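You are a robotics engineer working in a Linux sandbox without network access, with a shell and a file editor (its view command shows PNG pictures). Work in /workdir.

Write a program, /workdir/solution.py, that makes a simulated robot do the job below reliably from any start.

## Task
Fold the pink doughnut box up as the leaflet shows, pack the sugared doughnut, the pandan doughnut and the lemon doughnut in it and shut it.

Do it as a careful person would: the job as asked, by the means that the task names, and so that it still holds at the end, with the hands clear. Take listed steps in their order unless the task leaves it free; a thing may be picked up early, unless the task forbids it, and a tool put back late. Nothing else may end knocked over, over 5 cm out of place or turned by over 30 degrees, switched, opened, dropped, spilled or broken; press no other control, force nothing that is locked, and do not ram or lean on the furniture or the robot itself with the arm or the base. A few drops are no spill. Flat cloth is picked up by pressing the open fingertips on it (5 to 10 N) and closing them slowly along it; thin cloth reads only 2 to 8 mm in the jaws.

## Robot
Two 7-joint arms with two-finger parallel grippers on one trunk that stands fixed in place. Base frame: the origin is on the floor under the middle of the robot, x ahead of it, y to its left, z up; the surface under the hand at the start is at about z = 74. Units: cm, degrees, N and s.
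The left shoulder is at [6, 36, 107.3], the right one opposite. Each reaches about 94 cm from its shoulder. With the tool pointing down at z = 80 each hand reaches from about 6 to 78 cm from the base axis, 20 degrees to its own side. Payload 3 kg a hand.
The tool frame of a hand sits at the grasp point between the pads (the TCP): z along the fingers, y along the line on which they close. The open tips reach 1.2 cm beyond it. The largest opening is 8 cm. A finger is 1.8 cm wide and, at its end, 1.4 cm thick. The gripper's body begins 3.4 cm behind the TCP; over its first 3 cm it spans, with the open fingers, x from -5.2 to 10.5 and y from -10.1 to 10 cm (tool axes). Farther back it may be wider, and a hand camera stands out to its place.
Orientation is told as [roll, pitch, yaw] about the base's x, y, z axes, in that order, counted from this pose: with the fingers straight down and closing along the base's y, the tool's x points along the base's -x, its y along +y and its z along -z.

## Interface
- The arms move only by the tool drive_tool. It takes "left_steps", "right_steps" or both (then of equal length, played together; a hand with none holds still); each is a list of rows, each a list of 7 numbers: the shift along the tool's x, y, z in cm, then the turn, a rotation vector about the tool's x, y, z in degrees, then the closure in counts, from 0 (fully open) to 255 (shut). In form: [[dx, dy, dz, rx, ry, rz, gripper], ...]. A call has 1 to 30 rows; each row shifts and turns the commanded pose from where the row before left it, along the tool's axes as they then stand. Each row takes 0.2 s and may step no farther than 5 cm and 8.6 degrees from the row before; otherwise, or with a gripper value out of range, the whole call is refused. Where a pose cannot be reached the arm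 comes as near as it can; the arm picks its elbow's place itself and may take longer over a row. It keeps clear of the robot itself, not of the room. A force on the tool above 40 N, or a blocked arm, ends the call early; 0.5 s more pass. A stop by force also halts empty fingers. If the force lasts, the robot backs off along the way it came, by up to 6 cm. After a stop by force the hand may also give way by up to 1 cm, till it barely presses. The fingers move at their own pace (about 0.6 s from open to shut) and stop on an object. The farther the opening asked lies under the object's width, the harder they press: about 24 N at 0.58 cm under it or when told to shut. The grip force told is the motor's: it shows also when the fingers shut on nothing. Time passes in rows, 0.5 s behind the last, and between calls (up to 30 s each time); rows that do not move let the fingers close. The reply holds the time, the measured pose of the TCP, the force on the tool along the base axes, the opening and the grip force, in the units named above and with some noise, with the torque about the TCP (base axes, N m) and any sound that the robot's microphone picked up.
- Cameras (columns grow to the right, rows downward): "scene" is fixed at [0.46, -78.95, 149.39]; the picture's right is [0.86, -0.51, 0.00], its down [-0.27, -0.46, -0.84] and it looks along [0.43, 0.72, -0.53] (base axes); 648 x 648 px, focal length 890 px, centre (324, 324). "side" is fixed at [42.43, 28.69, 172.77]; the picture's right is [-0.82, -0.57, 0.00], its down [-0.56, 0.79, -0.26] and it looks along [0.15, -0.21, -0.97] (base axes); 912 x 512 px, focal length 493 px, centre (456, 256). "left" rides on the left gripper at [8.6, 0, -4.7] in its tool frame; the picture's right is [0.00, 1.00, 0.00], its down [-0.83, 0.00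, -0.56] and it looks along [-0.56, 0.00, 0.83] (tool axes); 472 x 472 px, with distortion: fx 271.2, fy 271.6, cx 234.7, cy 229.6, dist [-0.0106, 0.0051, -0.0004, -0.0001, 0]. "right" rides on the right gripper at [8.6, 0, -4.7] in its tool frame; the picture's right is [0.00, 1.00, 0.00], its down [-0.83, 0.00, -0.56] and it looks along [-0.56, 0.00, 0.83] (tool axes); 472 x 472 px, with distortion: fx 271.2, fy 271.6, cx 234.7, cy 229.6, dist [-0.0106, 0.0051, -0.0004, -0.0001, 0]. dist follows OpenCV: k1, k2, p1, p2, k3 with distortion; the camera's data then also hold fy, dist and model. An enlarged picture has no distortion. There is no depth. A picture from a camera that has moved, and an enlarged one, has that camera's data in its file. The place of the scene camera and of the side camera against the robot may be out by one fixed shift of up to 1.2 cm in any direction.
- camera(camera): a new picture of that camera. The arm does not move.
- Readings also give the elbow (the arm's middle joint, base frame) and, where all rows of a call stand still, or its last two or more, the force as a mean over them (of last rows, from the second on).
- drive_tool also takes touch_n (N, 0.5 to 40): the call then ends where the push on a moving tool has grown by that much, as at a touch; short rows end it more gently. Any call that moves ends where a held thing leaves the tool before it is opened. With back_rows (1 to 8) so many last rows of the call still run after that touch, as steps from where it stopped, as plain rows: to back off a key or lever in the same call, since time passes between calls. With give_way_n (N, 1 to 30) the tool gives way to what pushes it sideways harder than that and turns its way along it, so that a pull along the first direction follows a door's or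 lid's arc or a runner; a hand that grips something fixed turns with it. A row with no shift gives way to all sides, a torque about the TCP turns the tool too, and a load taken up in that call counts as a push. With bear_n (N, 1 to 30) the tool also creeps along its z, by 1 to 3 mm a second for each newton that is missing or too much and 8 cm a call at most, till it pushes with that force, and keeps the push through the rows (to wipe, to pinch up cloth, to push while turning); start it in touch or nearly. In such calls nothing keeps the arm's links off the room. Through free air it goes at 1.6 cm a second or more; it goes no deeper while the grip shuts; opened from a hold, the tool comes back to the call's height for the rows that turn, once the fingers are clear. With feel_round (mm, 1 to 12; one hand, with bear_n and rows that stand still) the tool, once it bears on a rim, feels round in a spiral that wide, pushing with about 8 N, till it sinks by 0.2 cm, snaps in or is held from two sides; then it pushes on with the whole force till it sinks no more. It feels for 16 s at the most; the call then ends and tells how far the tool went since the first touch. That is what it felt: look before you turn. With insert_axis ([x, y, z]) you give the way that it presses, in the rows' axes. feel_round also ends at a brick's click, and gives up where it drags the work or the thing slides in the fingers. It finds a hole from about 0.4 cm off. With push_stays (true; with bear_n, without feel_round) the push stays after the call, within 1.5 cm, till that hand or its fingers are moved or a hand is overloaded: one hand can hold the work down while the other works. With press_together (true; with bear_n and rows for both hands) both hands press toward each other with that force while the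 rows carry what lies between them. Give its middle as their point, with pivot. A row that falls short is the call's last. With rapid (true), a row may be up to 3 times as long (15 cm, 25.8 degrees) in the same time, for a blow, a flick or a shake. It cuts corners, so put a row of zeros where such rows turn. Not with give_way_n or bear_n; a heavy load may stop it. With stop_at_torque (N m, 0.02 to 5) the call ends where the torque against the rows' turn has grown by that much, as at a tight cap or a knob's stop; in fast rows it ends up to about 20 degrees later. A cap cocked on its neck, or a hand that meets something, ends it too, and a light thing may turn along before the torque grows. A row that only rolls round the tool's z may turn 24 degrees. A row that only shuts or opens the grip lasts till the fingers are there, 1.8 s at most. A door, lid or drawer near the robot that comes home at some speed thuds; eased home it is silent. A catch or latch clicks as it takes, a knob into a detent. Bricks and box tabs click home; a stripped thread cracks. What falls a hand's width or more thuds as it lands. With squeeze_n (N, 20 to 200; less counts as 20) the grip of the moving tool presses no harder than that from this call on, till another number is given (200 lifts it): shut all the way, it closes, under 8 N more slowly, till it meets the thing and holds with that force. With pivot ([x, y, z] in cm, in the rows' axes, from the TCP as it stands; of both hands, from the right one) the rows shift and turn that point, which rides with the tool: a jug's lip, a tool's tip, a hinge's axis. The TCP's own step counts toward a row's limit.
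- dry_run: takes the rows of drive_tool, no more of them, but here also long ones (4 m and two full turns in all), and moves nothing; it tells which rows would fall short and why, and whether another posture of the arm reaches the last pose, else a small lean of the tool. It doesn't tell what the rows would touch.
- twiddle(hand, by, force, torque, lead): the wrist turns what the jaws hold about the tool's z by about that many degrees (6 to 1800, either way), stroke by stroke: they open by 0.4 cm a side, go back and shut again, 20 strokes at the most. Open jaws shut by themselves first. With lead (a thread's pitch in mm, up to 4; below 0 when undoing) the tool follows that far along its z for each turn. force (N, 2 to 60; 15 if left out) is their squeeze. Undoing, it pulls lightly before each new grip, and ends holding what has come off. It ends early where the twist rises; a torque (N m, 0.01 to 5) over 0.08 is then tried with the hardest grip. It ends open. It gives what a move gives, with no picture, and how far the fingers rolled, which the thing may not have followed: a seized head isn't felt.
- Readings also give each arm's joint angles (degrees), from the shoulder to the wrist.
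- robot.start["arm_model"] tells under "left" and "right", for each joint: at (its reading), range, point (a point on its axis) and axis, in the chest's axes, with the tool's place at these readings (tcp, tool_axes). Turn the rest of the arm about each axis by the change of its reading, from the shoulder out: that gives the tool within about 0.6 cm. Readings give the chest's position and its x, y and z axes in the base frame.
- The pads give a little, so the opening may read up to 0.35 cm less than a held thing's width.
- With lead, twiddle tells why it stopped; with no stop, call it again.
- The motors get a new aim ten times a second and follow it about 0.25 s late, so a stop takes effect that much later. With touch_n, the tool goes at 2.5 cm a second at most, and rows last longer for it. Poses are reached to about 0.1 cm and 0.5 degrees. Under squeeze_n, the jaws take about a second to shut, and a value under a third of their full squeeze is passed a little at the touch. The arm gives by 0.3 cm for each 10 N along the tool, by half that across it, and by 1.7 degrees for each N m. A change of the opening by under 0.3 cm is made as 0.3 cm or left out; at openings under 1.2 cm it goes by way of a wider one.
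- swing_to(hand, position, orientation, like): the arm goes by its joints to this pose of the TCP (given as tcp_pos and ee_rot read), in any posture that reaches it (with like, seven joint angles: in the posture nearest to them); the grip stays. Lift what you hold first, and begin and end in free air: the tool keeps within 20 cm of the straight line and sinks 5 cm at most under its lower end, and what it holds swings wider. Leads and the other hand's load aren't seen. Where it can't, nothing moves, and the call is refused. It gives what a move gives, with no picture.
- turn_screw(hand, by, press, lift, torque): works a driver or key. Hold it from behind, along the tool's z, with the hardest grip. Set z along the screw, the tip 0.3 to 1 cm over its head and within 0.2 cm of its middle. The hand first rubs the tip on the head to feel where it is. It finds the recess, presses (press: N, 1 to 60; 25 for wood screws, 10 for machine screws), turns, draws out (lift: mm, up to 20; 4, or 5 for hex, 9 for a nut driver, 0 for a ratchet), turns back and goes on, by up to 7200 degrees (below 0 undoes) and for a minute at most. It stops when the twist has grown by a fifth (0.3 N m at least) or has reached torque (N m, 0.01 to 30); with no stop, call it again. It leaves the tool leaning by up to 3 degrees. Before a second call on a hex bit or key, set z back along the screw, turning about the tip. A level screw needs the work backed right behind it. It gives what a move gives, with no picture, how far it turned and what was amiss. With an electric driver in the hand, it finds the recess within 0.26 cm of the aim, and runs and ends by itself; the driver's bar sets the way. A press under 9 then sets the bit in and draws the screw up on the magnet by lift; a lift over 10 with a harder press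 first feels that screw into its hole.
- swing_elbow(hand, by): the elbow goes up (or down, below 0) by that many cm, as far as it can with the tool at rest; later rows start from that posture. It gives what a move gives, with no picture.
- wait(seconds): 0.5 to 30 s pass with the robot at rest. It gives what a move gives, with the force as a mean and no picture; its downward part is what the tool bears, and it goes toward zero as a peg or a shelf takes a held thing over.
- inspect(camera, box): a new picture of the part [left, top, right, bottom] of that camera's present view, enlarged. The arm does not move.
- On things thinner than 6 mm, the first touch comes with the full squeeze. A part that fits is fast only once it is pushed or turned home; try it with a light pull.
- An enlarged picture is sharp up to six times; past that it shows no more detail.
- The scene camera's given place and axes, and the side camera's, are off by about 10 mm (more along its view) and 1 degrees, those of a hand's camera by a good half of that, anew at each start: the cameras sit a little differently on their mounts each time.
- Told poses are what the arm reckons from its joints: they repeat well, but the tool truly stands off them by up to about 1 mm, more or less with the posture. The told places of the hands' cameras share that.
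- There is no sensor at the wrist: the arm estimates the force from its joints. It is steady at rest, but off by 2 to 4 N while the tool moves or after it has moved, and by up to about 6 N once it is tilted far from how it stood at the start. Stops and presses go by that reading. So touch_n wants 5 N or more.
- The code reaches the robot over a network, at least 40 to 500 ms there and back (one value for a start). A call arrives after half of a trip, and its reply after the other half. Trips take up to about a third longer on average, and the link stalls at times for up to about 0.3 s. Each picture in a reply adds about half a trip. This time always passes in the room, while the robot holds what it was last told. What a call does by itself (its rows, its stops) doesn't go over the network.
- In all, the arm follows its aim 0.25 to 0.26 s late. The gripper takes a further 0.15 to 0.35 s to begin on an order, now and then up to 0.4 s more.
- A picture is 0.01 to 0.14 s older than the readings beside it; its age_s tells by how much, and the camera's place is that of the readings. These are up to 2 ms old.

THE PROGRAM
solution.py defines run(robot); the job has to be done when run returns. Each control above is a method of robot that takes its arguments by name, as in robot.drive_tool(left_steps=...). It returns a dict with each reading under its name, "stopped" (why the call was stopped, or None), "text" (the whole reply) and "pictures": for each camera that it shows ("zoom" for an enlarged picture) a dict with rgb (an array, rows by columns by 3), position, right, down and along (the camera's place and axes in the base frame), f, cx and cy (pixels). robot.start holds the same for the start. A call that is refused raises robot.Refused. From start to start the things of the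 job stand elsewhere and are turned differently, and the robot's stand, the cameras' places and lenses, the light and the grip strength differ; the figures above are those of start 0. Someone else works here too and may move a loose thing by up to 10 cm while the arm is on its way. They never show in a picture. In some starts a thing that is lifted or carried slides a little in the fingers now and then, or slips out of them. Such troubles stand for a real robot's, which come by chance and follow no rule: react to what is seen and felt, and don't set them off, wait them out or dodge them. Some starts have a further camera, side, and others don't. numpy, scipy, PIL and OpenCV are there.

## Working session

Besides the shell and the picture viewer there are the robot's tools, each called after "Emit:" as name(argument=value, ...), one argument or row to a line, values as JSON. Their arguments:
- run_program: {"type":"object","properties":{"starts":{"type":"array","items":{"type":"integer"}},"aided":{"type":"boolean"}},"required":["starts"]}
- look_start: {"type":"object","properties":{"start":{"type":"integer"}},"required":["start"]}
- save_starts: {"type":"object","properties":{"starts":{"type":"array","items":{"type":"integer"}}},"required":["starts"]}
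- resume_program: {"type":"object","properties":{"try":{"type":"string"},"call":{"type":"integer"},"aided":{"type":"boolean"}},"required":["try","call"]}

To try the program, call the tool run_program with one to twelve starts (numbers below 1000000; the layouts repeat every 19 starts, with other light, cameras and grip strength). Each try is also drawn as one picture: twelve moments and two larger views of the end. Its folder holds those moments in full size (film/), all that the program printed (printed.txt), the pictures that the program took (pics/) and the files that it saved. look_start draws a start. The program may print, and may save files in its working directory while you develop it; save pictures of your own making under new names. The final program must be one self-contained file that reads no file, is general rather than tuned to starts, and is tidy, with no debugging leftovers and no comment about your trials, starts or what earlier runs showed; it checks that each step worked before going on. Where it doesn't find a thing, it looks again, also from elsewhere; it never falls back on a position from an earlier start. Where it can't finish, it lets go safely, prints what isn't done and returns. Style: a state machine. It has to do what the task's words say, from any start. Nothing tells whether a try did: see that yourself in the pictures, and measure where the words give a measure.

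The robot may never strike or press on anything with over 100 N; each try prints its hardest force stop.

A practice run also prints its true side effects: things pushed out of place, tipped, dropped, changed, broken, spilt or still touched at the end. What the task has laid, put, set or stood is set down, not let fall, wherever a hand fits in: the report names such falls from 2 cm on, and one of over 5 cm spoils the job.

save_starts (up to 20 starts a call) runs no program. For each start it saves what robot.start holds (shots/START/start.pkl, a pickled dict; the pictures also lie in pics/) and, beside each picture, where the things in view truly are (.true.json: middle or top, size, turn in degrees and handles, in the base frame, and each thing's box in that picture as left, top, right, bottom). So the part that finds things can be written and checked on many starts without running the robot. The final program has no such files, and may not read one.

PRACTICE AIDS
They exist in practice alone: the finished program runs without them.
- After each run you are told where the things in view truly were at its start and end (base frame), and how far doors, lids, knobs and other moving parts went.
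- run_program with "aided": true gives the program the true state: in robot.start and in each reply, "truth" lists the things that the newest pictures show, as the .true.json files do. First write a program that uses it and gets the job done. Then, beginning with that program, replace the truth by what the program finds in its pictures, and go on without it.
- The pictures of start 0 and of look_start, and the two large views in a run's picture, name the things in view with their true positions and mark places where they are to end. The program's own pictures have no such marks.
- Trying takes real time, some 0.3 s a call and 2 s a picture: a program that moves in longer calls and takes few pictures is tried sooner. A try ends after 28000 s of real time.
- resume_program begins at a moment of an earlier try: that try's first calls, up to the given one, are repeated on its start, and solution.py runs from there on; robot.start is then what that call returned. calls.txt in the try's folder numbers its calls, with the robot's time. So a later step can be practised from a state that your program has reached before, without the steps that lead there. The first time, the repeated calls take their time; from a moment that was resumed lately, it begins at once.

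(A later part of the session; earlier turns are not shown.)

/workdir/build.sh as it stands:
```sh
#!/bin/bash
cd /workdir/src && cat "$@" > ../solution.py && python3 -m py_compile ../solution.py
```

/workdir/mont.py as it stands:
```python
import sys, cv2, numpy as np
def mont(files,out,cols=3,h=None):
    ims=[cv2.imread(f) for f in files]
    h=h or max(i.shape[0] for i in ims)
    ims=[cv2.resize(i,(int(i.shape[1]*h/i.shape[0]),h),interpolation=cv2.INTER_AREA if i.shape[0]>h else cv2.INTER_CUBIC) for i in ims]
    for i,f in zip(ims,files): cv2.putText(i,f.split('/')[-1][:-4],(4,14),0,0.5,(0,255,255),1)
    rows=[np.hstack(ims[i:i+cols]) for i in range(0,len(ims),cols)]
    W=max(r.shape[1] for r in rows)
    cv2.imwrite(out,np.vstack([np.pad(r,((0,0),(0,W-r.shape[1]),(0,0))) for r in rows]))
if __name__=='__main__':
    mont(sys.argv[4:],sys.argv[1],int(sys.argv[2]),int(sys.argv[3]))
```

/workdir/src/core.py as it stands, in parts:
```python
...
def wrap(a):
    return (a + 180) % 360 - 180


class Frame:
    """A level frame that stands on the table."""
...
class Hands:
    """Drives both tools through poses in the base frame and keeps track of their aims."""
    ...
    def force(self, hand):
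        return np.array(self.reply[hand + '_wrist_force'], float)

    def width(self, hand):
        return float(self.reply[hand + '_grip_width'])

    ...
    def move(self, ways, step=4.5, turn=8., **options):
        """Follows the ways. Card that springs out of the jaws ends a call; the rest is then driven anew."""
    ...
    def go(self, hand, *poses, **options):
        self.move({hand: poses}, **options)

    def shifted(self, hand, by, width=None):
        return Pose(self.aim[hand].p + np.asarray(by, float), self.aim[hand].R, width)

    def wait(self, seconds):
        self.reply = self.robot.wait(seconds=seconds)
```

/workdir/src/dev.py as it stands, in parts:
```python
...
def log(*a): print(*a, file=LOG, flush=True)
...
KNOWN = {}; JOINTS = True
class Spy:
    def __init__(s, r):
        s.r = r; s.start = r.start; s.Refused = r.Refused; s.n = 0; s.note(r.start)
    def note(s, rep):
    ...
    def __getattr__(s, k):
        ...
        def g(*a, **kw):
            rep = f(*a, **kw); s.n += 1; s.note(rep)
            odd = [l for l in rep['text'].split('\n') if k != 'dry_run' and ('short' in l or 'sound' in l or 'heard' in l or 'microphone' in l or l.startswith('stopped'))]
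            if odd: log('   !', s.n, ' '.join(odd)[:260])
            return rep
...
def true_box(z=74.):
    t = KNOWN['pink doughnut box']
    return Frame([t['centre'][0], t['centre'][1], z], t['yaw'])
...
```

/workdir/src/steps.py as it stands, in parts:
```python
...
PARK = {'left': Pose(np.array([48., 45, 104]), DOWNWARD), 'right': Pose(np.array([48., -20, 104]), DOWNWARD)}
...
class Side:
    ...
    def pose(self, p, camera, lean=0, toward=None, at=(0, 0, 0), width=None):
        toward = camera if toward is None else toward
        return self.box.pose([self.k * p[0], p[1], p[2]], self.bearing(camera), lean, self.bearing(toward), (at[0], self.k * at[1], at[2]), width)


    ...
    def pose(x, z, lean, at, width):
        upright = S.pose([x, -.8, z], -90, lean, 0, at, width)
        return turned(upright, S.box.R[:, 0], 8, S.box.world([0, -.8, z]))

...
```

```bash
cd /workdir; ./lg 300; ls runs/054_start5/pics; python3 mont.py /tmp/m.png 3 480 runs/054_start5/pics/*scene.png runs/054_start5/pics/*right.png runs/054_start5/pics/*left.png 2>&1 | tail -1
```

```text
0 start t765 L(-19.9,-1.8,30.1)e(0.0,0.0,0.0)F(-1,-1,1)J(5,-17,-16,141,-5,55,-52) R(10.5,-2.9,5.5)e(0.0,0.0,0.0)F(0,0,5)J(61,40,-11,109,-53,21,102) box(0.0,0.0,0.1)y0t0 back=89 Linner=92 lid=-36 Rinner=98 Rtop=83 tuck=77
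4 parked t774 L(-20.1,-2.9,30.0)e(-0.1,0.0,-0.0)F(-1,-0,-0)J(-2,-19,-10,143,-4,55,-9) R(40.0,-3.0,30.1)e(-0.0,-0.1,0.1)F(-1,-0,-0)J(48,-12,-20,136,-5,56,31) box(-0.1,0.0,0.1)y0t0 back=89 Linner=92 Lwing=93 Ltop=87 lid=-36 Rtop=83 tuck=77
pink doughnut box {'name': 'pink doughnut box', 'centre': [50.9, 25.1, 74.1], 'size': [21.6, 11.3, 0.3], 'yaw': -90.0, 'tilt': 0, 'foot_top_z': [74.0, 74.3], 'call': 5}
sugared doughnut {'name': 'sugared doughnut', 'centre': [41.5, -21.7, 76.3], 'size': [5.4, 5.2, 2.2], 'yaw': -46.0, 'tilt': 0, 'foot_top_z': [75.2, 77.4], 'call': 5}
pink doughnut box inside {'name': 'pink doughnut box inside', 'top': [51.3, 25.1, 74.3], 'size': [17.2, 8.6], 'yaw': -90.0, 'call': 5}
pandan doughnut {'name': 'pandan doughnut', 'centre': [47.8, -15.5, 76.3], 'size': [5.4, 5.2, 2.2], 'yaw': -46.0, 'tilt': 0, 'foot_top_z': [75.2, 77.4], 'call': 5}
lemon doughnut {'name': 'lemon doughnut', 'centre': [54.1, -9.4, 76.3], 'size': [5.4, 5.2, 2.2], 'yaw': -46.0, 'tilt': 0, 'foot_top_z': [75.2, 77.4], 'call': 5}
serving board {'name': 'serving board', 'centre': [47.8, -15.5, 74.6], 'size': [10.0, 27.0, 1.2], 'yaw': -46.0, 'tilt': 0, 'foot_top_z': [74.0, 75.2], 'call': 5}
236_scene.json
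236_scene.png
237_right.json
237_right.png
238_left.json
238_left.png
```

View /tmp/m.png

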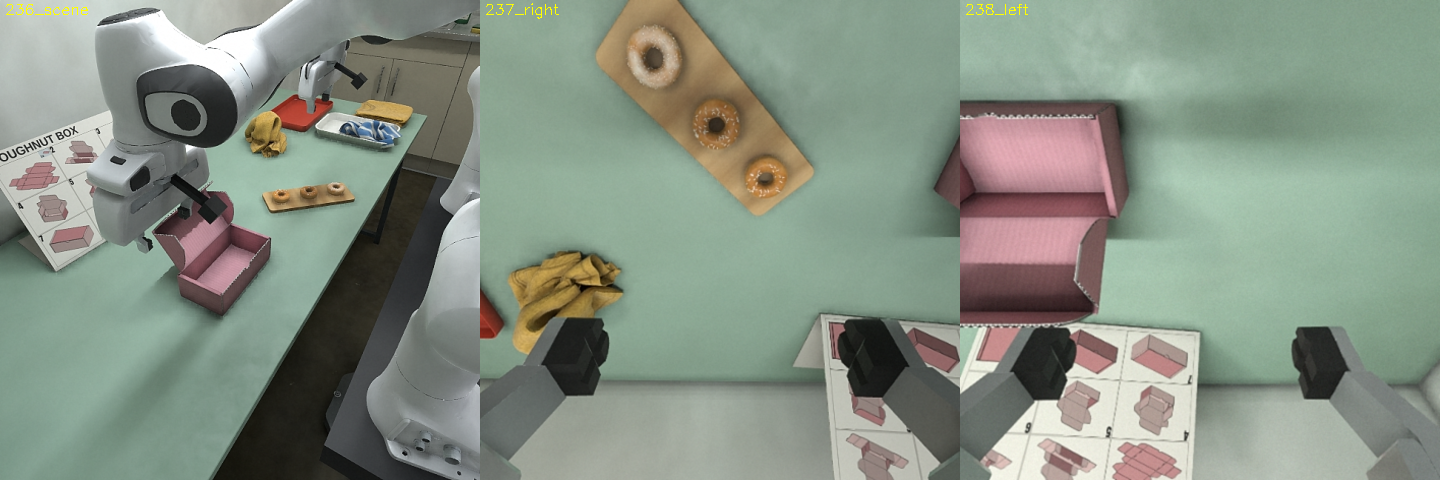

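```bash
cd /workdir; cat clear.py | head -80; cat > src/exp.py <<'EOF'

def run(robot):
    H = Hands(Spy(robot)); box = true_box()
    d = KNOWN['lemon doughnut']; F = Frame([*d['centre'][:2], 75.2], -46)
    g = lambda z, w: F.pose([0, 0, z], -90, width=w)
    H.go('right', g(12, 7), g(1.75, 7))
    for w in (6, 5.6, 5.3, 6, 5.2, 6, 5.1, 6, 5.0, 6, 4.9, 6, 4.8, 6, 4.7):
        H.go('right', g(1.75, w)); H.wait(1)
        if w < 6: log(w, H.width('right'), H.reply['right_grip_force'], H.force('right'))
        if H.reply['right_grip_force'] > 6: break
    log(H.reply['text'])
    robot.camera(camera='right')
    H.go('right', g(8, None)); log(H.width('right'), H.reply['right_grip_force'], H.force('right'))
    robot.camera(camera='right'); log(KNOWN['lemon doughnut'])
    H.go('right', g(1.75, None)); H.go('right', g(1.75, 7), g(12, 7))
    robot.camera(camera='right'); log(KNOWN['lemon doughnut'])
EOF
./build.sh core.py dev.py steps.py exp.py; tail -3 runs/054_start5/calls.txt
```

```text
"""Offline clearance of a hand against the box's panels (box frame = base frame)."""
import numpy as np, cv2
def rot(axis, a):
    axis = np.array(axis, float); axis /= np.linalg.norm(axis)
    return cv2.Rodrigues(axis * np.radians(a))[0]
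def mirror(P): return [(-x, y) for x, y in P]
EAR = [(10.5,11.95),(13.3,11.75),(15.75,10.35),(15.75,6.4),(15.35,6.0),(10.5,6.0)]
WING = [(9.7,22.45),(15.3,20.45),(15.3,17.05),(14.3,15.6),(13.3,14.4),(12.3,13.4),(10.7,12.55),(9.7,12.4)]
R = lambda x0, x1, y0, y1: [(x0,y0),(x1,y0),(x1,y1),(x0,y1)]
P = {'base': (None, None, None, R(-10.82,10.82,-5.65,5.65)),
     'front': ('base', (0,-5.65), (-1,0), R(-10.5,10.5,-12.15,-5.65)),
     'back': ('base', (0,5.65), (1,0), R(-10.5,10.5,5.65,12.16)),
     'lid': ('back', (0,12.16), (1,0), R(-9.8,9.8,12.16,23.11)),
     'tuck': ('lid', (0,23.11), (1,0), [(-9.27,23.11),(9.27,23.11),(9.27,26.6),(8.57,28.3),(6.87,29),(-6.87,29),(-8.57,28.3),(-9.27,26.6)])}
for s, k in (('R', 1), ('L', -1)):
    m = (lambda Q: Q) if k > 0 else mirror
    P[s+'frontE'] = ('front', (k*10.5,0), (0,-k), m([(x,-y) for x, y in EAR]))
    P[s+'backE'] = ('back', (k*10.5,0), (0,-k), m(EAR))
    P[s+'outer'] = ('base', (k*10.82,0), (0,-k), m(R(10.82,17.34,-5.8,5.8)))
    P[s+'top'] = (s+'outer', (k*17.34,0), (0,-k), m(R(17.34,18,-5.4,5.4)))
    P[s+'inner'] = (s+'top', (k*18,0), (0,-k), m(R(18,24.4,-5.3,5.3)))
    P[s+'wing'] = ('lid', (k*9.7,0), (0,-k), m(WING))
def samples(poly, d=.3):
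    poly = np.array(poly, np.float32); out = []
    for a, b in zip(poly, np.roll(poly, -1, 0)):
        n = int(np.linalg.norm(b - a) / d) + 1; out += [a + (b - a) * i / n for i in range(n)]
    lo, hi = poly.min(0), poly.max(0)
    out += [(x, y) for x in np.arange(lo[0], hi[0], 2*d) for y in np.arange(lo[1], hi[1], 2*d) if cv2.pointPolygonTest(poly, (float(x), float(y)), False) > 0]
    return np.c_[np.array(out), np.full(len(out), .125)]
PTS = {n: samples(v[3]) for n, v in P.items()}
FOLDED = dict(front=90, back=90, **{s+n: 90 for s in 'RL' for n in ('frontE','backE','outer','top','inner')})
def place(ang):
    T = {}
    for n, (par, pt, ax, _) in P.items():
        if par is None: T[n] = (np.eye(3), np.zeros(3)); continue
        Q = rot([*ax, 0], ang.get(n, 0)); c = np.array([*pt, .125]); R0, t0 = T[par]
        T[n] = (R0 @ Q, R0 @ (c - Q @ c) + t0)
    return {n: PTS[n] @ T[n][0].T + T[n][1] for n in P}
def sbox(p, lo, hi):
    q = np.maximum(np.array(lo) - p, p - np.array(hi))
def parts(p, w):
    a = p.copy(); a[:, 1] = abs(a[:, 1]) - w / 2
    s = a.copy(); s[:, 1] -= np.interp(-s[:, 2], [.5, 2.2], [0, 1.22])
    b = p.copy(); b[:, 0] = abs(b[:, 0]) - np.interp(-b[:, 2], [3.4, 6], [2, 3.1])
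    A, B = np.array([3, 0, -9.]), np.array([9.3, 0, -6.4]); t = np.clip((p - A) @ (B - A) / ((B - A) @ (B - A)), 0, 1)
    cyl = np.c_[np.hypot(p[:, 0], p[:, 1]), 0 * p[:, 0], p[:, 2]]
    return {'tip': sbox(a, [-.88, 0, -.5], [.88, 1.38, 1.25]), 'finger': sbox(s, [-.88, 0, -3.4], [.88, 1.38, -.5]),
            'body': sbox(b, [-9, -10.2, -12.6], [0, 10.2, -3.4]), 'black': sbox(p, [-5.2, -1.6, -8.9], [-2.7, 1.6, -4.6]),
            'cam': np.linalg.norm(p - B, axis=1) - 2, 'stalk': np.linalg.norm(p - A - t[:, None] * (B - A), axis=1) - .6,
            'wrist': sbox(cyl, [-9, -9, -30], [5.5, 9, -12.6])}
TABLE = np.array([(x, y, 0) for x in np.arange(-45, 45, .7) for y in np.arange(-35, 35, .7)])
def clearance(pose, w, ang, limit=1.0, extra={}):
    out = []
    for n, Q in {**place(ang), 'table': TABLE, **extra}.items():
        for k, d in parts((Q - pose.p) @ pose.R, w).items():
            m = d.min() - (.125 if n in P else 0)
            if m < limit: out.append((round(float(m), 1), k, n))
    return ' '.join(f'{k}/{n}:{m}' for m, k, n in sorted(out))
194 774.9 s camera
195 775.5 s camera
196 777.0 s wait
```

Emit:
resume_program(
  try="054_start5",
  call=195,
  aided=true,
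)

```text
start 5: the program ran to its end; ended at 840 s after 41 calls; force stops 0; side effects: none; picture: runs/055_start5/film.png
truly, at the start (base frame, cm): pink doughnut box middle [43.1, 25.9, 74.1], turned -90.0 degrees; sugared doughnut middle [41.5, -21.7, 76.3], turned -46.0 degrees; pink doughnut box inside top [43.5, 25.9, 74.3], turned -90.0 degrees; pandan doughnut middle [47.8, -15.5, 76.3], turned -46.0 degrees; lemon doughnut middle [54.1, -9.4, 76.3], turned -46.0 degrees; pink doughnut box front wall middle [34.2, 25.8, 74.1], turned to 0.0 degrees (shut 90.0, open 0.0); pink doughnut box back wall middle [52.0, 25.9, 74.1], turned to -0.0 degrees (shut 90.0, open 0.0); pink doughnut box left outer wall middle [43.0, 40.0, 74.1], turned to -0.0 degrees (shut 90.0, open 0.0); serving board middle [47.8, -15.5, 74.6], turned -46.0 degrees; pink doughnut box left front ear middle [34.3, 38.8, 74.1], turned to -0.0 degrees (shut 90.0, open 0.0); pink doughnut box left back ear middle [51.8, 38.9, 74.1], turned to 0.0 degrees (shut 90.0, open 0.0); pink doughnut box left wall top middle [43.0, 43.5, 74.1], turned to 0.0 degrees (shut 90.0, open 0.0); pink doughnut box right outer wall middle [43.2, 11.8, 74.1], turned to -0.0 degrees (shut 90.0, open 0.0); pink doughnut box left inner wall middle [43.0, 47.1, 74.1], turned to 0.0 degrees (shut 90.0, open 0.0); pink doughnut box right front ear middle [34.4, 12.8, 74.1], turned to -0.0 degrees (shut 90.0, open 0.0); pink doughnut box lid middle [60.7, 25.9, 74.1], turned to -0.0 degrees (shut 90.0, open 0.0)
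truly, at the end (base frame, cm): pink doughnut box middle [50.9, 25.1, 74.1], turned -90.0 degrees; sugared doughnut middle [41.5, -21.7, 76.3], turned -46.0 degrees; pink doughnut box inside top [51.3, 25.1, 74.3], turned -90.0 degrees; pandan doughnut middle [47.8, -15.5, 76.3], turned -46.0 degrees; lemon doughnut middle [54.0, -9.3, 76.3], turned -46.0 degrees; serving board middle [47.8, -15.5, 74.6], turned -46.0 degrees; pink doughnut box left lid wing middle [57.9, 34.7, 86.5], turned to 92.9 degrees (shut 90.0, open 0.0); pink doughnut box right wall top middle [50.9, 14.5, 80.7], turned to 82.7 degrees (shut 90.0, open 0.0); pink doughnut box right lid wing middle [58.0, 15.4, 86.5], turned to 90.4 degrees (shut 90.0, open 0.0); pink doughnut box left wall top middle [50.8, 35.6, 80.7], turned to 87.3 degrees (shut 90.0, open 0.0); pink doughnut box right outer wall middle [50.9, 14.2, 77.4], turned to 89.6 degrees (shut 90.0, open 0.0); pink doughnut box right back ear middle [54.1, 14.6, 77.3], turned to 89.5 degrees (shut 90.0, open 0.0); pink doughnut box right inner wall middle [50.9, 14.9, 77.5], turned to 96.7 degrees (shut 90.0, open 0.0); pink doughnut box tuck flap middle [61.3, 25.1, 91.7], turned to 77.1 degrees (shut 90.0, open 0.0); pink doughnut box left outer wall middle [50.8, 35.9, 77.4], turned to 89.6 degrees (shut 90.0, open 0.0); pink doughnut box left inner wall middle [50.8, 35.2, 77.5], turned to 92.1 degrees (shut 90.0, open 0.0)
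truly, parts that move: pink doughnut box front wall turns from 90 (shut) to 0 (open) degrees: 0 at the start, 0 to 89.9 on the way, 89.9 at the end; pink doughnut box back wall turns from 90 (shut) to 0 (open) degrees: -0 at the start, -0 to 89.1 on the way, 89.1 at the end; pink doughnut box left outer wall turns from 90 (shut) to 0 (open) degrees: -0 at the start, -0 to 89.6 on the way, 89.6 at the end; pink doughnut box left front ear turns from 90 (shut) to 0 (open) degrees: -0 at the start, -0 to -0 on the way, -0 at the end; pink doughnut box left back ear turns from 90 (shut) to 0 (open) degrees: 0 at the start, 0 to 0 on the way, 0 at the end; pink doughnut box left wall top turns from 90 (shut) to 0 (open) degrees: 0 at the start, 0 to 87.3 on the way, 87.3 at the end; pink doughnut box right outer wall turns from 90 (shut) to 0 (open) degrees: -0 at the start, -0 to 89.7 on the way, 89.6 at the end; pink doughnut box left inner wall turns from 90 (shut) to 0 (open) degrees: 0 at the start, 0 to 92.1 on the way, 92.1 at the end
```

```bash
cd /workdir; ./lg 300;  python3 mont.py /tmp/m.png 3 400 runs/055_start5/pics/*right.png 2>&1 | tail -1
```

```text
5.6 5.55 0.1 [-0.6  0.8 -1.2]
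5.3 5.3 1.5 [-0.5  0.6 -0.7]
   ! 10 stopped in row 1 (right hand): the held thing left the tool; the commanded pose is now the measured one
5.2 5.18 2.5 [-0.8  0.5  0.7]
5.1 5.15 1.6 [-0.5  0.6 -0.9]
   ! 19 stopped in row 1 (right hand): the held thing left the tool; the commanded pose is now the measured one
5.0 4.99 0.3 [-0.8  0.  -1.8]
4.9 4.9 1.5 [-0.9 -0.1 -1.1]
   ! 28 stopped in row 1 (right hand): the held thing left the tool; the commanded pose is now the measured one
4.8 4.65 3.2 [-0.9 -0.2 -1.1]
   ! 33 stopped in row 1 (right hand): the held thing left the tool; the commanded pose is now the measured one
4.7 4.56 4.0 [-1.1 -0.1 -0.9]
clock: 833.3
left_tcp_pos: [48.0, 45.09, 103.98]
left_ee_rot: [-0.1, -0.2, -0.1]
left_wrist_force: [-1.4, 1.4, -0.3]
left_mean force: [-1.38, 1.41, -0.24]
left_torque: [-0.09, -0.09, 0.0]
left_grip_width: 8.0
left_grip_force: 0.1
left_joint angles: [-1.8, -18.6, -10.2, 143.2, -3.8, 54.9, -9.3]
left_elbow: [3.59, 37.38, 139.79]
right_tcp_pos: [54.09, -9.4, 76.9]
right_ee_rot: [-0.1, 0.0, 44.1]
right_wrist_force: [-1.1, -0.1, -0.9]
right_mean force: [-1.16, -0.19, -0.97]
right_torque: [0.0, -0.14, -0.03]
right_grip_width: 4.56
right_grip_force: 4.0
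right_joint angles: [42.1, 32.6, -11.6, 125.0, 15.5, 23.7, -26.0]
right_elbow: [24.8, -21.19, 129.61]
chest position: [0.02, -0.01, 107.29]
chest axes: [[1.0, 0.0, 0.0], [0.0, 1.0, 0.0], [0.0, 0.0, 1.0]]
4.56 4.4 [ 0.3  0.3 -1.5]
{'name': 'lemon doughnut', 'centre': [54.1, -9.4, 82.6], 'size': [5.4, 5.2, 2.2], 'yaw': -46.0, 'tilt': 0, 'foot_top_z': [81.5, 83.7], 'call': 36}
{'name': 'lemon doughnut', 'centre': [54.0, -9.3, 76.3], 'size': [5.4, 5.2, 2.2], 'yaw': -46.0, 'tilt': 0, 'foot_top_z': [75.2, 77.4], 'call': 38}
```

View /tmp/m.png

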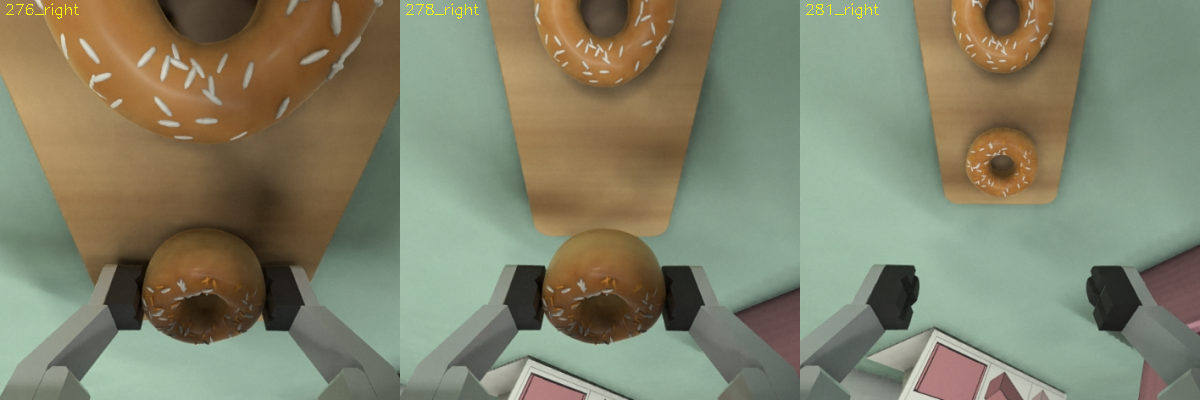

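```bash
cd /workdir; cat > src/exp.py <<'EOF'

def run(robot):
    H = Hands(Spy(robot)); box = true_box()
    gf = lambda: f"w{H.width('right')} f{H.reply['right_grip_force']}"
    for name, W in (('sugared', (5.0,)), ('pandan', (4.7,)), ('lemon', (4.4, 4.0, 3.6))):
        d = KNOWN[name + ' doughnut']; F = Frame([*d['centre'][:2], 75.2], -46)
        g = lambda z, w: F.pose([0, 0, z], -90, width=w)
        H.go('right', g(12, 7), g(2.0, 7)); H.go('right', g(2.0, 6))
        for w in W:
            H.go('right', g(2.0, w)); out = [gf()]
            for t in (.5, 1, 3): H.wait(t); out.append(gf())
            log(name, w, out)
        H.go('right', g(20, None), g(20, None)._replace(p=g(20, None).p + [0, 25, 0]), g(20, None)); out = [gf()]
        H.wait(10); out.append(gf()); robot.camera(camera='right'); log(out, KNOWN[name + ' doughnut'])
        H.go('right', g(2.1, None)); H.go('right', g(2.1, 7), g(12, 7))
        robot.camera(camera='right'); log(KNOWN[name + ' doughnut'])
EOF
./build.sh core.py dev.py steps.py exp.py
```

```text
(no output)
```

Emit:
resume_program(
  try="054_start5",
  call=195,
  aided=true,
)

```text
start 5: the program ran to its end; ended at 893 s after 47 calls; force stops 0; side effects: order pandan broken; order lemon broken; picture: runs/056_start5/film.png
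truly, at the start (base frame, cm): pink doughnut box middle [43.1, 25.9, 74.1], turned -90.0 degrees; sugared doughnut middle [41.5, -21.7, 76.3], turned -46.0 degrees; pink doughnut box inside top [43.5, 25.9, 74.3], turned -90.0 degrees; pandan doughnut middle [47.8, -15.5, 76.3], turned -46.0 degrees; lemon doughnut middle [54.1, -9.4, 76.3], turned -46.0 degrees; pink doughnut box front wall middle [34.2, 25.8, 74.1], turned to 0.0 degrees (shut 90.0, open 0.0); pink doughnut box back wall middle [52.0, 25.9, 74.1], turned to -0.0 degrees (shut 90.0, open 0.0); pink doughnut box left outer wall middle [43.0, 40.0, 74.1], turned to -0.0 degrees (shut 90.0, open 0.0); serving board middle [47.8, -15.5, 74.6], turned -46.0 degrees; pink doughnut box left front ear middle [34.3, 38.8, 74.1], turned to -0.0 degrees (shut 90.0, open 0.0); pink doughnut box left back ear middle [51.8, 38.9, 74.1], turned to 0.0 degrees (shut 90.0, open 0.0); pink doughnut box left wall top middle [43.0, 43.5, 74.1], turned to 0.0 degrees (shut 90.0, open 0.0); pink doughnut box right outer wall middle [43.2, 11.8, 74.1], turned to -0.0 degrees (shut 90.0, open 0.0); pink doughnut box left inner wall middle [43.0, 47.1, 74.1], turned to 0.0 degrees (shut 90.0, open 0.0); pink doughnut box right front ear middle [34.4, 12.8, 74.1], turned to -0.0 degrees (shut 90.0, open 0.0); pink doughnut box lid middle [60.7, 25.9, 74.1], turned to -0.0 degrees (shut 90.0, open 0.0)
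truly, at the end (base frame, cm): pink doughnut box middle [50.9, 25.1, 74.1], turned -90.0 degrees; sugared doughnut middle [41.5, -21.6, 76.3], turned -46.0 degrees; pink doughnut box inside top [51.3, 25.1, 74.3], turned -90.0 degrees; pandan doughnut middle [47.7, -15.5, 76.3], turned -45.0 degrees; lemon doughnut middle [54.2, -9.3, 76.3], turned -46.0 degrees; serving board middle [47.8, -15.5, 74.6], turned -46.0 degrees; pink doughnut box left lid wing middle [57.9, 34.7, 86.5], turned to 92.9 degrees (shut 90.0, open 0.0); pink doughnut box right wall top middle [50.9, 14.5, 80.7], turned to 82.7 degrees (shut 90.0, open 0.0); pink doughnut box right lid wing middle [58.0, 15.4, 86.5], turned to 90.4 degrees (shut 90.0, open 0.0); pink doughnut box left wall top middle [50.8, 35.6, 80.7], turned to 87.3 degrees (shut 90.0, open 0.0); pink doughnut box right outer wall middle [50.9, 14.2, 77.4], turned to 89.6 degrees (shut 90.0, open 0.0); pink doughnut box right back ear middle [54.1, 14.6, 77.3], turned to 89.5 degrees (shut 90.0, open 0.0); pink doughnut box right inner wall middle [50.9, 14.9, 77.5], turned to 96.7 degrees (shut 90.0, open 0.0); pink doughnut box tuck flap middle [61.3, 25.1, 91.7], turned to 77.1 degrees (shut 90.0, open 0.0); pink doughnut box left outer wall middle [50.8, 35.9, 77.4], turned to 89.6 degrees (shut 90.0, open 0.0); pink doughnut box left inner wall middle [50.8, 35.2, 77.5], turned to 92.1 degrees (shut 90.0, open 0.0)
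truly, parts that move: pink doughnut box front wall turns from 90 (shut) to 0 (open) degrees: 0 at the start, 0 to 89.9 on the way, 89.9 at the end; pink doughnut box back wall turns from 90 (shut) to 0 (open) degrees: -0 at the start, -0 to 89.1 on the way, 89.1 at the end; pink doughnut box left outer wall turns from 90 (shut) to 0 (open) degrees: -0 at the start, -0 to 89.6 on the way, 89.6 at the end; pink doughnut box left front ear turns from 90 (shut) to 0 (open) degrees: -0 at the start, -0 to -0 on the way, -0 at the end; pink doughnut box left back ear turns from 90 (shut) to 0 (open) degrees: 0 at the start, 0 to 89.5 on the way, 89.5 at the end; pink doughnut box left wall top turns from 90 (shut) to 0 (open) degrees: 0 at the start, 0 to 87.3 on the way, 87.3 at the end; pink doughnut box right outer wall turns from 90 (shut) to 0 (open) degrees: -0 at the start, -0 to 89.6 on the way, 89.6 at the end; pink doughnut box left inner wall turns from 90 (shut) to 0 (open) degrees: 0 at the start, 0 to 92.1 on the way, 92.1 at the end
```

```bash
cd /workdir; ./lg 300;  python3 mont.py /tmp/m.png 6 250 runs/056_start5/pics/*right.png 2>&1 | tail -1
```

```text
sugared 5.0 ['w5.02 f1.5', 'w4.99 f1.3', 'w4.99 f1.1', 'w4.99 f2.0']
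   ! 7 stopped in row 1 (right hand): the held thing left the tool; the commanded pose is now the measured one
['w4.99 f1.0', 'w4.99 f1.5'] {'name': 'sugared doughnut', 'centre': [41.5, -21.6, 94.3], 'size': [5.4, 5.2, 2.2], 'yaw': -46.0, 'tilt': 0, 'foot_top_z': [93.1, 95.4], 'call': 9}
{'name': 'sugared doughnut', 'centre': [41.5, -21.6, 76.3], 'size': [5.4, 5.2, 2.2], 'yaw': -46.0, 'tilt': 0, 'foot_top_z': [75.2, 77.4], 'call': 11}
   ! 14 stopped in row 1 (right hand): the held thing left the tool; the commanded pose is now the measured one
pandan 4.7 ['w4.43 f18.5', 'w4.71 f2.7', 'w4.15 f12.2', 'w4.74 f1.0']
['w4.74 f1.7', 'w4.74 f1.8'] {'name': 'pandan doughnut', 'centre': [47.7, -15.5, 94.3], 'size': [5.4, 5.2, 2.2], 'yaw': -45.0, 'tilt': 0, 'foot_top_z': [93.2, 95.4], 'call': 20}
{'name': 'pandan doughnut', 'centre': [47.7, -15.5, 76.3], 'size': [5.4, 5.2, 2.2], 'yaw': -45.0, 'tilt': 0, 'foot_top_z': [75.2, 77.4], 'call': 22}
lemon 4.4 ['w4.4 f7.3', 'w5.39 f0.1', 'w4.43 f2.2', 'w4.43 f1.5']
   ! 29 stopped in row 1 (right hand): the held thing left the tool; the commanded pose is now the measured one
lemon 4.0 ['w3.91 f8.4', 'w3.91 f7.7', 'w3.91 f8.2', 'w3.91 f7.6']
lemon 3.6 ['w3.78 f10.9', 'w3.78 f11.3', 'w3.78 f11.6', 'w3.78 f11.3']
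['w3.78 f11.0', 'w3.78 f10.9'] {'name': 'lemon doughnut', 'centre': [54.1, -9.3, 94.3], 'size': [5.4, 5.2, 2.2], 'yaw': -46.0, 'tilt': 0, 'foot_top_z': [93.2, 95.4], 'call': 39}
{'name': 'lemon doughnut', 'centre': [54.2, -9.3, 76.3], 'size': [5.4, 5.2, 2.2], 'yaw': -46.0, 'tilt': 0, 'foot_top_z': [75.2, 77.4], 'call': 41}
```

```bash
cd /workdir; cat > src/exp.py <<'EOF'

def run(robot):
    H = Hands(Spy(robot)); box = true_box()
    gf = lambda: f"{H.width('right')}/{H.reply['right_grip_force']}"
    for name, W in (('sugared', 5.0), ('pandan', 4.85), ('lemon', 4.7)):
        d = KNOWN[name + ' doughnut']; F = Frame([*d['centre'][:2], 75.2], -46)
        for b in (-90, -110, -130, -150, -70, -50):
            g = lambda z, w: F.pose([0, 0, z], b, width=w)
            H.go('right', g(6, 7), g(1.8, 7)); out = []
            for k in (3, 2, 1, 0):
                H.go('right', g(1.8, W + .32 * k)); out.append(gf())
            for t in (.5, 1): H.wait(t); out.append(gf())
            H.go('right', g(5, None)); out.append('up ' + gf()); out.append(KNOWN[name + ' doughnut']['centre'][2])
            H.go('right', g(1.85, None)); H.go('right', g(1.85, 7), g(1.85, 7), g(1.85, 7), g(6, 7))
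            log(name, b, *out)
        H.go('right', g(12, 7))
EOF
./build.sh core.py dev.py steps.py exp.py
```

```text
(no output)
```

Emit:
resume_program(
  try="054_start5",
  call=195,
  aided=true,
)

```text
start 5: the program crashed; ended at 965 s after 121 calls; force stops 1, the hardest at 40 N; side effects: order pandan is still touched; picture: runs/057_start5/film.png
truly, at the start (base frame, cm): pink doughnut box middle [43.1, 25.9, 74.1], turned -90.0 degrees; sugared doughnut middle [41.5, -21.7, 76.3], turned -46.0 degrees; pink doughnut box inside top [43.5, 25.9, 74.3], turned -90.0 degrees; pandan doughnut middle [47.8, -15.5, 76.3], turned -46.0 degrees; lemon doughnut middle [54.1, -9.4, 76.3], turned -46.0 degrees; pink doughnut box front wall middle [34.2, 25.8, 74.1], turned to 0.0 degrees (shut 90.0, open 0.0); pink doughnut box back wall middle [52.0, 25.9, 74.1], turned to -0.0 degrees (shut 90.0, open 0.0); pink doughnut box left outer wall middle [43.0, 40.0, 74.1], turned to -0.0 degrees (shut 90.0, open 0.0); serving board middle [47.8, -15.5, 74.6], turned -46.0 degrees; pink doughnut box left front ear middle [34.3, 38.8, 74.1], turned to -0.0 degrees (shut 90.0, open 0.0); pink doughnut box left back ear middle [51.8, 38.9, 74.1], turned to 0.0 degrees (shut 90.0, open 0.0); pink doughnut box left wall top middle [43.0, 43.5, 74.1], turned to 0.0 degrees (shut 90.0, open 0.0); pink doughnut box right outer wall middle [43.2, 11.8, 74.1], turned to -0.0 degrees (shut 90.0, open 0.0); pink doughnut box left inner wall middle [43.0, 47.1, 74.1], turned to 0.0 degrees (shut 90.0, open 0.0); pink doughnut box right front ear middle [34.4, 12.8, 74.1], turned to -0.0 degrees (shut 90.0, open 0.0); pink doughnut box lid middle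 [60.7, 25.9, 74.1], turned to -0.0 degrees (shut 90.0, open 0.0)
truly, at the end (base frame, cm): pink doughnut box middle [50.9, 25.1, 74.1], turned -90.0 degrees; sugared doughnut middle [41.4, -21.7, 76.3], turned -49.0 degrees; pink doughnut box inside top [51.3, 25.1, 74.3], turned -90.0 degrees; pandan doughnut middle [47.7, -15.5, 76.3], turned -44.0 degrees; lemon doughnut middle [54.1, -9.4, 76.3], turned -46.0 degrees; serving board middle [47.8, -15.5, 74.6], turned -46.0 degrees; pink doughnut box left lid wing middle [57.9, 34.7, 86.5], turned to 92.9 degrees (shut 90.0, open 0.0); pink doughnut box left wall top middle [50.8, 35.6, 80.7], turned to 87.3 degrees (shut 90.0, open 0.0); pink doughnut box tuck flap middle [61.3, 25.1, 91.7], turned to 77.1 degrees (shut 90.0, open 0.0); pink doughnut box left outer wall middle [50.8, 35.9, 77.4], turned to 89.6 degrees (shut 90.0, open 0.0); pink doughnut box left inner wall middle [50.8, 35.2, 77.5], turned to 92.1 degrees (shut 90.0, open 0.0); pink doughnut box right outer wall middle [50.9, 14.2, 77.4], turned to 89.6 degrees (shut 90.0, open 0.0); pink doughnut box lid middle [59.9, 25.1, 85.1], turned to -35.8 degrees (shut 90.0, open 0.0); pink doughnut box right wall top middle [50.9, 14.5, 80.7], turned to 82.7 degrees (shut 90.0, open 0.0); pink doughnut box right inner wall middle [50.9, 14.9, 77.5], turned to 96.7 degrees (shut 90.0, open 0.0); pink doughnut box right back ear middle [54.1, 14.6, 77.3], turned to 89.5 degrees (shut 90.0, open 0.0)
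truly, parts that move: pink doughnut box front wall turns from 90 (shut) to 0 (open) degrees: 0 at the start, 0 to 89.9 on the way, 89.9 at the end; pink doughnut box back wall turns from 90 (shut) to 0 (open) degrees: -0 at the start, -0 to 89.1 on the way, 89.1 at the end; pink doughnut box left outer wall turns from 90 (shut) to 0 (open) degrees: -0 at the start, -0 to 89.6 on the way, 89.6 at the end; pink doughnut box left front ear turns from 90 (shut) to 0 (open) degrees: -0 at the start, -0 to -0 on the way, -0 at the end; pink doughnut box left back ear turns from 90 (shut) to 0 (open) degrees: 0 at the start, 0 to 0 on the way, 0 at the end; pink doughnut box left wall top turns from 90 (shut) to 0 (open) degrees: 0 at the start, 0 to 87.3 on the way, 87.3 at the end; pink doughnut box right outer wall turns from 90 (shut) to 0 (open) degrees: -0 at the start, -0 to 89.6 on the way, 89.6 at the end; pink doughnut box left inner wall turns from 90 (shut) to 0 (open) degrees: 0 at the start, 0 to 92.1 on the way, 92.1 at the end
Traceback (most recent call last):
  File "solution.py", line 500, in run
    H.go('right', g(1.85, None)); H.go('right', g(1.85, 7), g(1.85, 7), g(1.85, 7), g(6, 7))
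    ~~~~^^^^^^^^^^^^^^^^^^^^^^^^
  File "solution.py", line 135, in go
    self.move({hand: poses}, **options)
    ~~~~~~~~~^^^^^^^^^^^^^^^^^^^^^^^^^^
  File "solution.py", line 126, in move
    raise Trouble(stopped or 'a pose is out of reach')
<run_path>.Trouble: stopped in row 1 (right hand): the force on the tool passed its limit at 40 N (the readings are from after the stop); the commanded pose is now the measured one
```

```bash
cd /workdir; ./lg 130
```

```text
sugared -90 5.95/0.2 5.64/0.0 5.18/1.6 4.8/2.4 4.37/9.8 5.05/2.4 up 5.02/1.8 79.5
sugared -110 6.01/0.0 5.61/0.1 5.3/0.1 4.9/1.4 4.93/2.0 4.9/2.1 up 4.93/2.6 79.5
   ! 25 stopped in row 1 (right hand): the held thing left the tool; the commanded pose is now the measured one
sugared -130 5.92/0.0 5.61/0.0 5.36/1.5 4.96/1.7 4.96/1.5 4.96/2.0 up 4.96/1.3 79.5
   ! 39 stopped in row 1 (right hand): the held thing left the tool; the commanded pose is now the measured one
sugared -150 5.95/0.1 5.64/0.1 5.36/0.0 5.02/2.0 5.05/2.4 5.02/2.6 up 5.02/1.9 79.5
   ! 47 stopped in row 1 (right hand): the held thing left the tool; the commanded pose is now the measured one
sugared -70 5.92/0.2 5.61/0.0 5.33/0.2 4.87/1.5 4.87/1.1 4.87/1.0 up 4.87/1.3 79.5
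   ! 58 stopped in row 1 (right hand): the held thing left the tool; the commanded pose is now the measured one
sugared -50 5.95/0.0 5.67/0.0 5.36/0.3 4.99/0.9 4.99/1.3 4.99/0.9 up 4.99/0.9 79.4
   ! 69 stopped in row 1 (right hand): the held thing left the tool; the commanded pose is now the measured one
pandan -90 5.8/0.0 5.52/0.0 5.12/1.7 4.9/2.3 4.9/1.6 4.9/1.6 up 4.9/1.8 79.4
   ! 81 stopped in row 1 (right hand): the held thing left the tool; the commanded pose is now the measured one
pandan -110 5.8/0.0 5.49/0.1 4.99/1.4 4.8/1.2 4.8/2.0 4.8/1.5 up 4.8/1.6 79.4
   ! 91 stopped in row 1 (right hand): the held thing left the tool; the commanded pose is now the measured one
   ! 93 stopped in row 1 (right hand): the held thing left the tool; the commanded pose is now the measured one
pandan -130 5.77/0.0 5.46/0.0 5.12/1.3 4.84/2.1 4.84/1.7 4.84/2.0 up 4.84/1.9 79.5
   ! 104 stopped in row 1 (right hand): the held thing left the tool; the commanded pose is now the measured one
pandan -150 5.83/0.0 5.55/0.0 5.21/1.6 4.68/2.3 4.68/2.3 4.68/3.2 up 4.68/1.8 79.5
   ! 115 stopped in row 1 (right hand): the held thing left the tool; the commanded pose is now the measured one
   ! 119 stopped in row 1 (right hand): the held thing left the tool; the commanded pose is now the measured one
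   ! 121 stopped in row 1 (right hand): the force on the tool passed its limit at 40 N (the readings are from after the stop); the
```

```bash
cd /workdir; tail -8 runs/057_start5/calls.txt; ls runs/057_start5 runs/057_start5/film; python3 - <<'EOF'
from PIL import Image
im=Image.open('/workdir/runs/057_start5/film.png'); print(im.size)
w,h=im.size
im.crop((0,h//2,w,h)).resize((w*2//3,h//3)).save('/tmp/m.png')
EOF
```

```text
309 954.2 s drive_tool
310 955.6 s drive_tool
311 957.3 s drive_tool
312 958.7 s wait
313 960.5 s wait
314 961.5 s drive_tool
315 963.2 s drive_tool
316 964.5 s drive_tool
runs/057_start5:
calls.txt
film
film.png
log.txt
pics
printed.txt
solution.py

runs/057_start5/film:
00_775s.png
01_775s.png
02_817s.png
03_817s.png
04_861s.png
05_861s.png
06_907s.png
07_907s.png
08_956s.png
09_956s.png
10_965s.png
11_965s.png
(1280, 1000)
```

View /tmp/m.png

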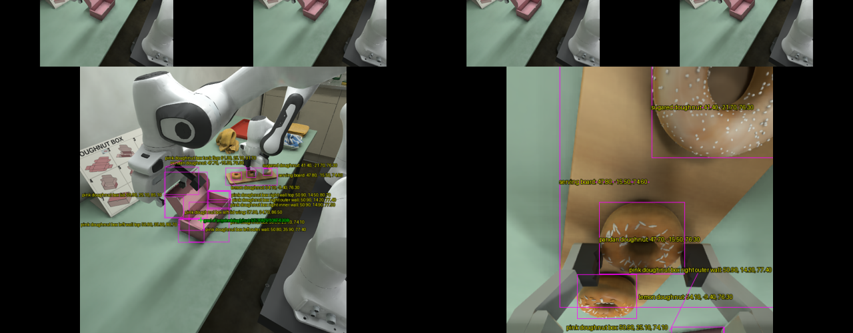

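```bash
cd /workdir; cat > src/exp.py <<'EOF'

def run(robot):
    H = Hands(Spy(robot)); H.robot.quiet = True
    gf = lambda: f"{H.width('right')}/{H.reply['right_grip_force']}"
    H.move({'left': [PARK['left']], 'right': [PARK['right']]}); H.robot.camera(camera='scene'); H.robot.camera(camera='right')
    for name, W in (('sugared', 5.15), ('pandan', None), ('lemon', 5.0)):
        for b in (-90, -100, -110, -120, -130, -140, -150, -80, -70, -60, -50, -40):
            d = KNOWN[name + ' doughnut']; F = Frame([*d['centre'][:2], 75.2], KNOWN['serving board']['yaw'])
            F = Frame(F.o, wrap(2 * (F.yaw + 90)) / 2 - 90)
            g = lambda z, w: F.pose([0, 0, z], b, width=w)
            H.go('right', g(6, 7), g(1.7, 7), g(1.7, 5.8)); out = []
            for w in ([W] if W else [5.3, 5.2, 5.1, 5.0]):
                H.go('right', g(1.7, w), g(1.7, w), g(1.7, w)); out.append(gf())
                if W or H.reply['right_grip_force'] > .7: break
                H.go('right', g(1.7, 5.7))
            for t in (.5,): H.wait(t); out.append(gf())
            H.go('right', g(8, None), step=2); out.append('up ' + gf()); z = KNOWN[name + ' doughnut']['centre'][2]; out.append(z)
            if z > 80: H.go('right', g(1.9, None), step=1.5)
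            H.go('right', H.shifted('right', [0, 0, 0], 7)); H.go('right', g(6, 7))
            log(name, b, *out)
        H.go('right', g(12, 7))
EOF
python3 - <<'EOF'
import re
s=open('/workdir/src/dev.py').read()
s=s.replace("s.r = r; s.start","s.quiet = False; s.r = r; s.start").replace("if odd: log","if odd and not s.quiet: log")
open('/workdir/src/dev.py','w').write(s)
EOF
./build.sh core.py dev.py steps.py exp.py
```

```text
(no output)
```

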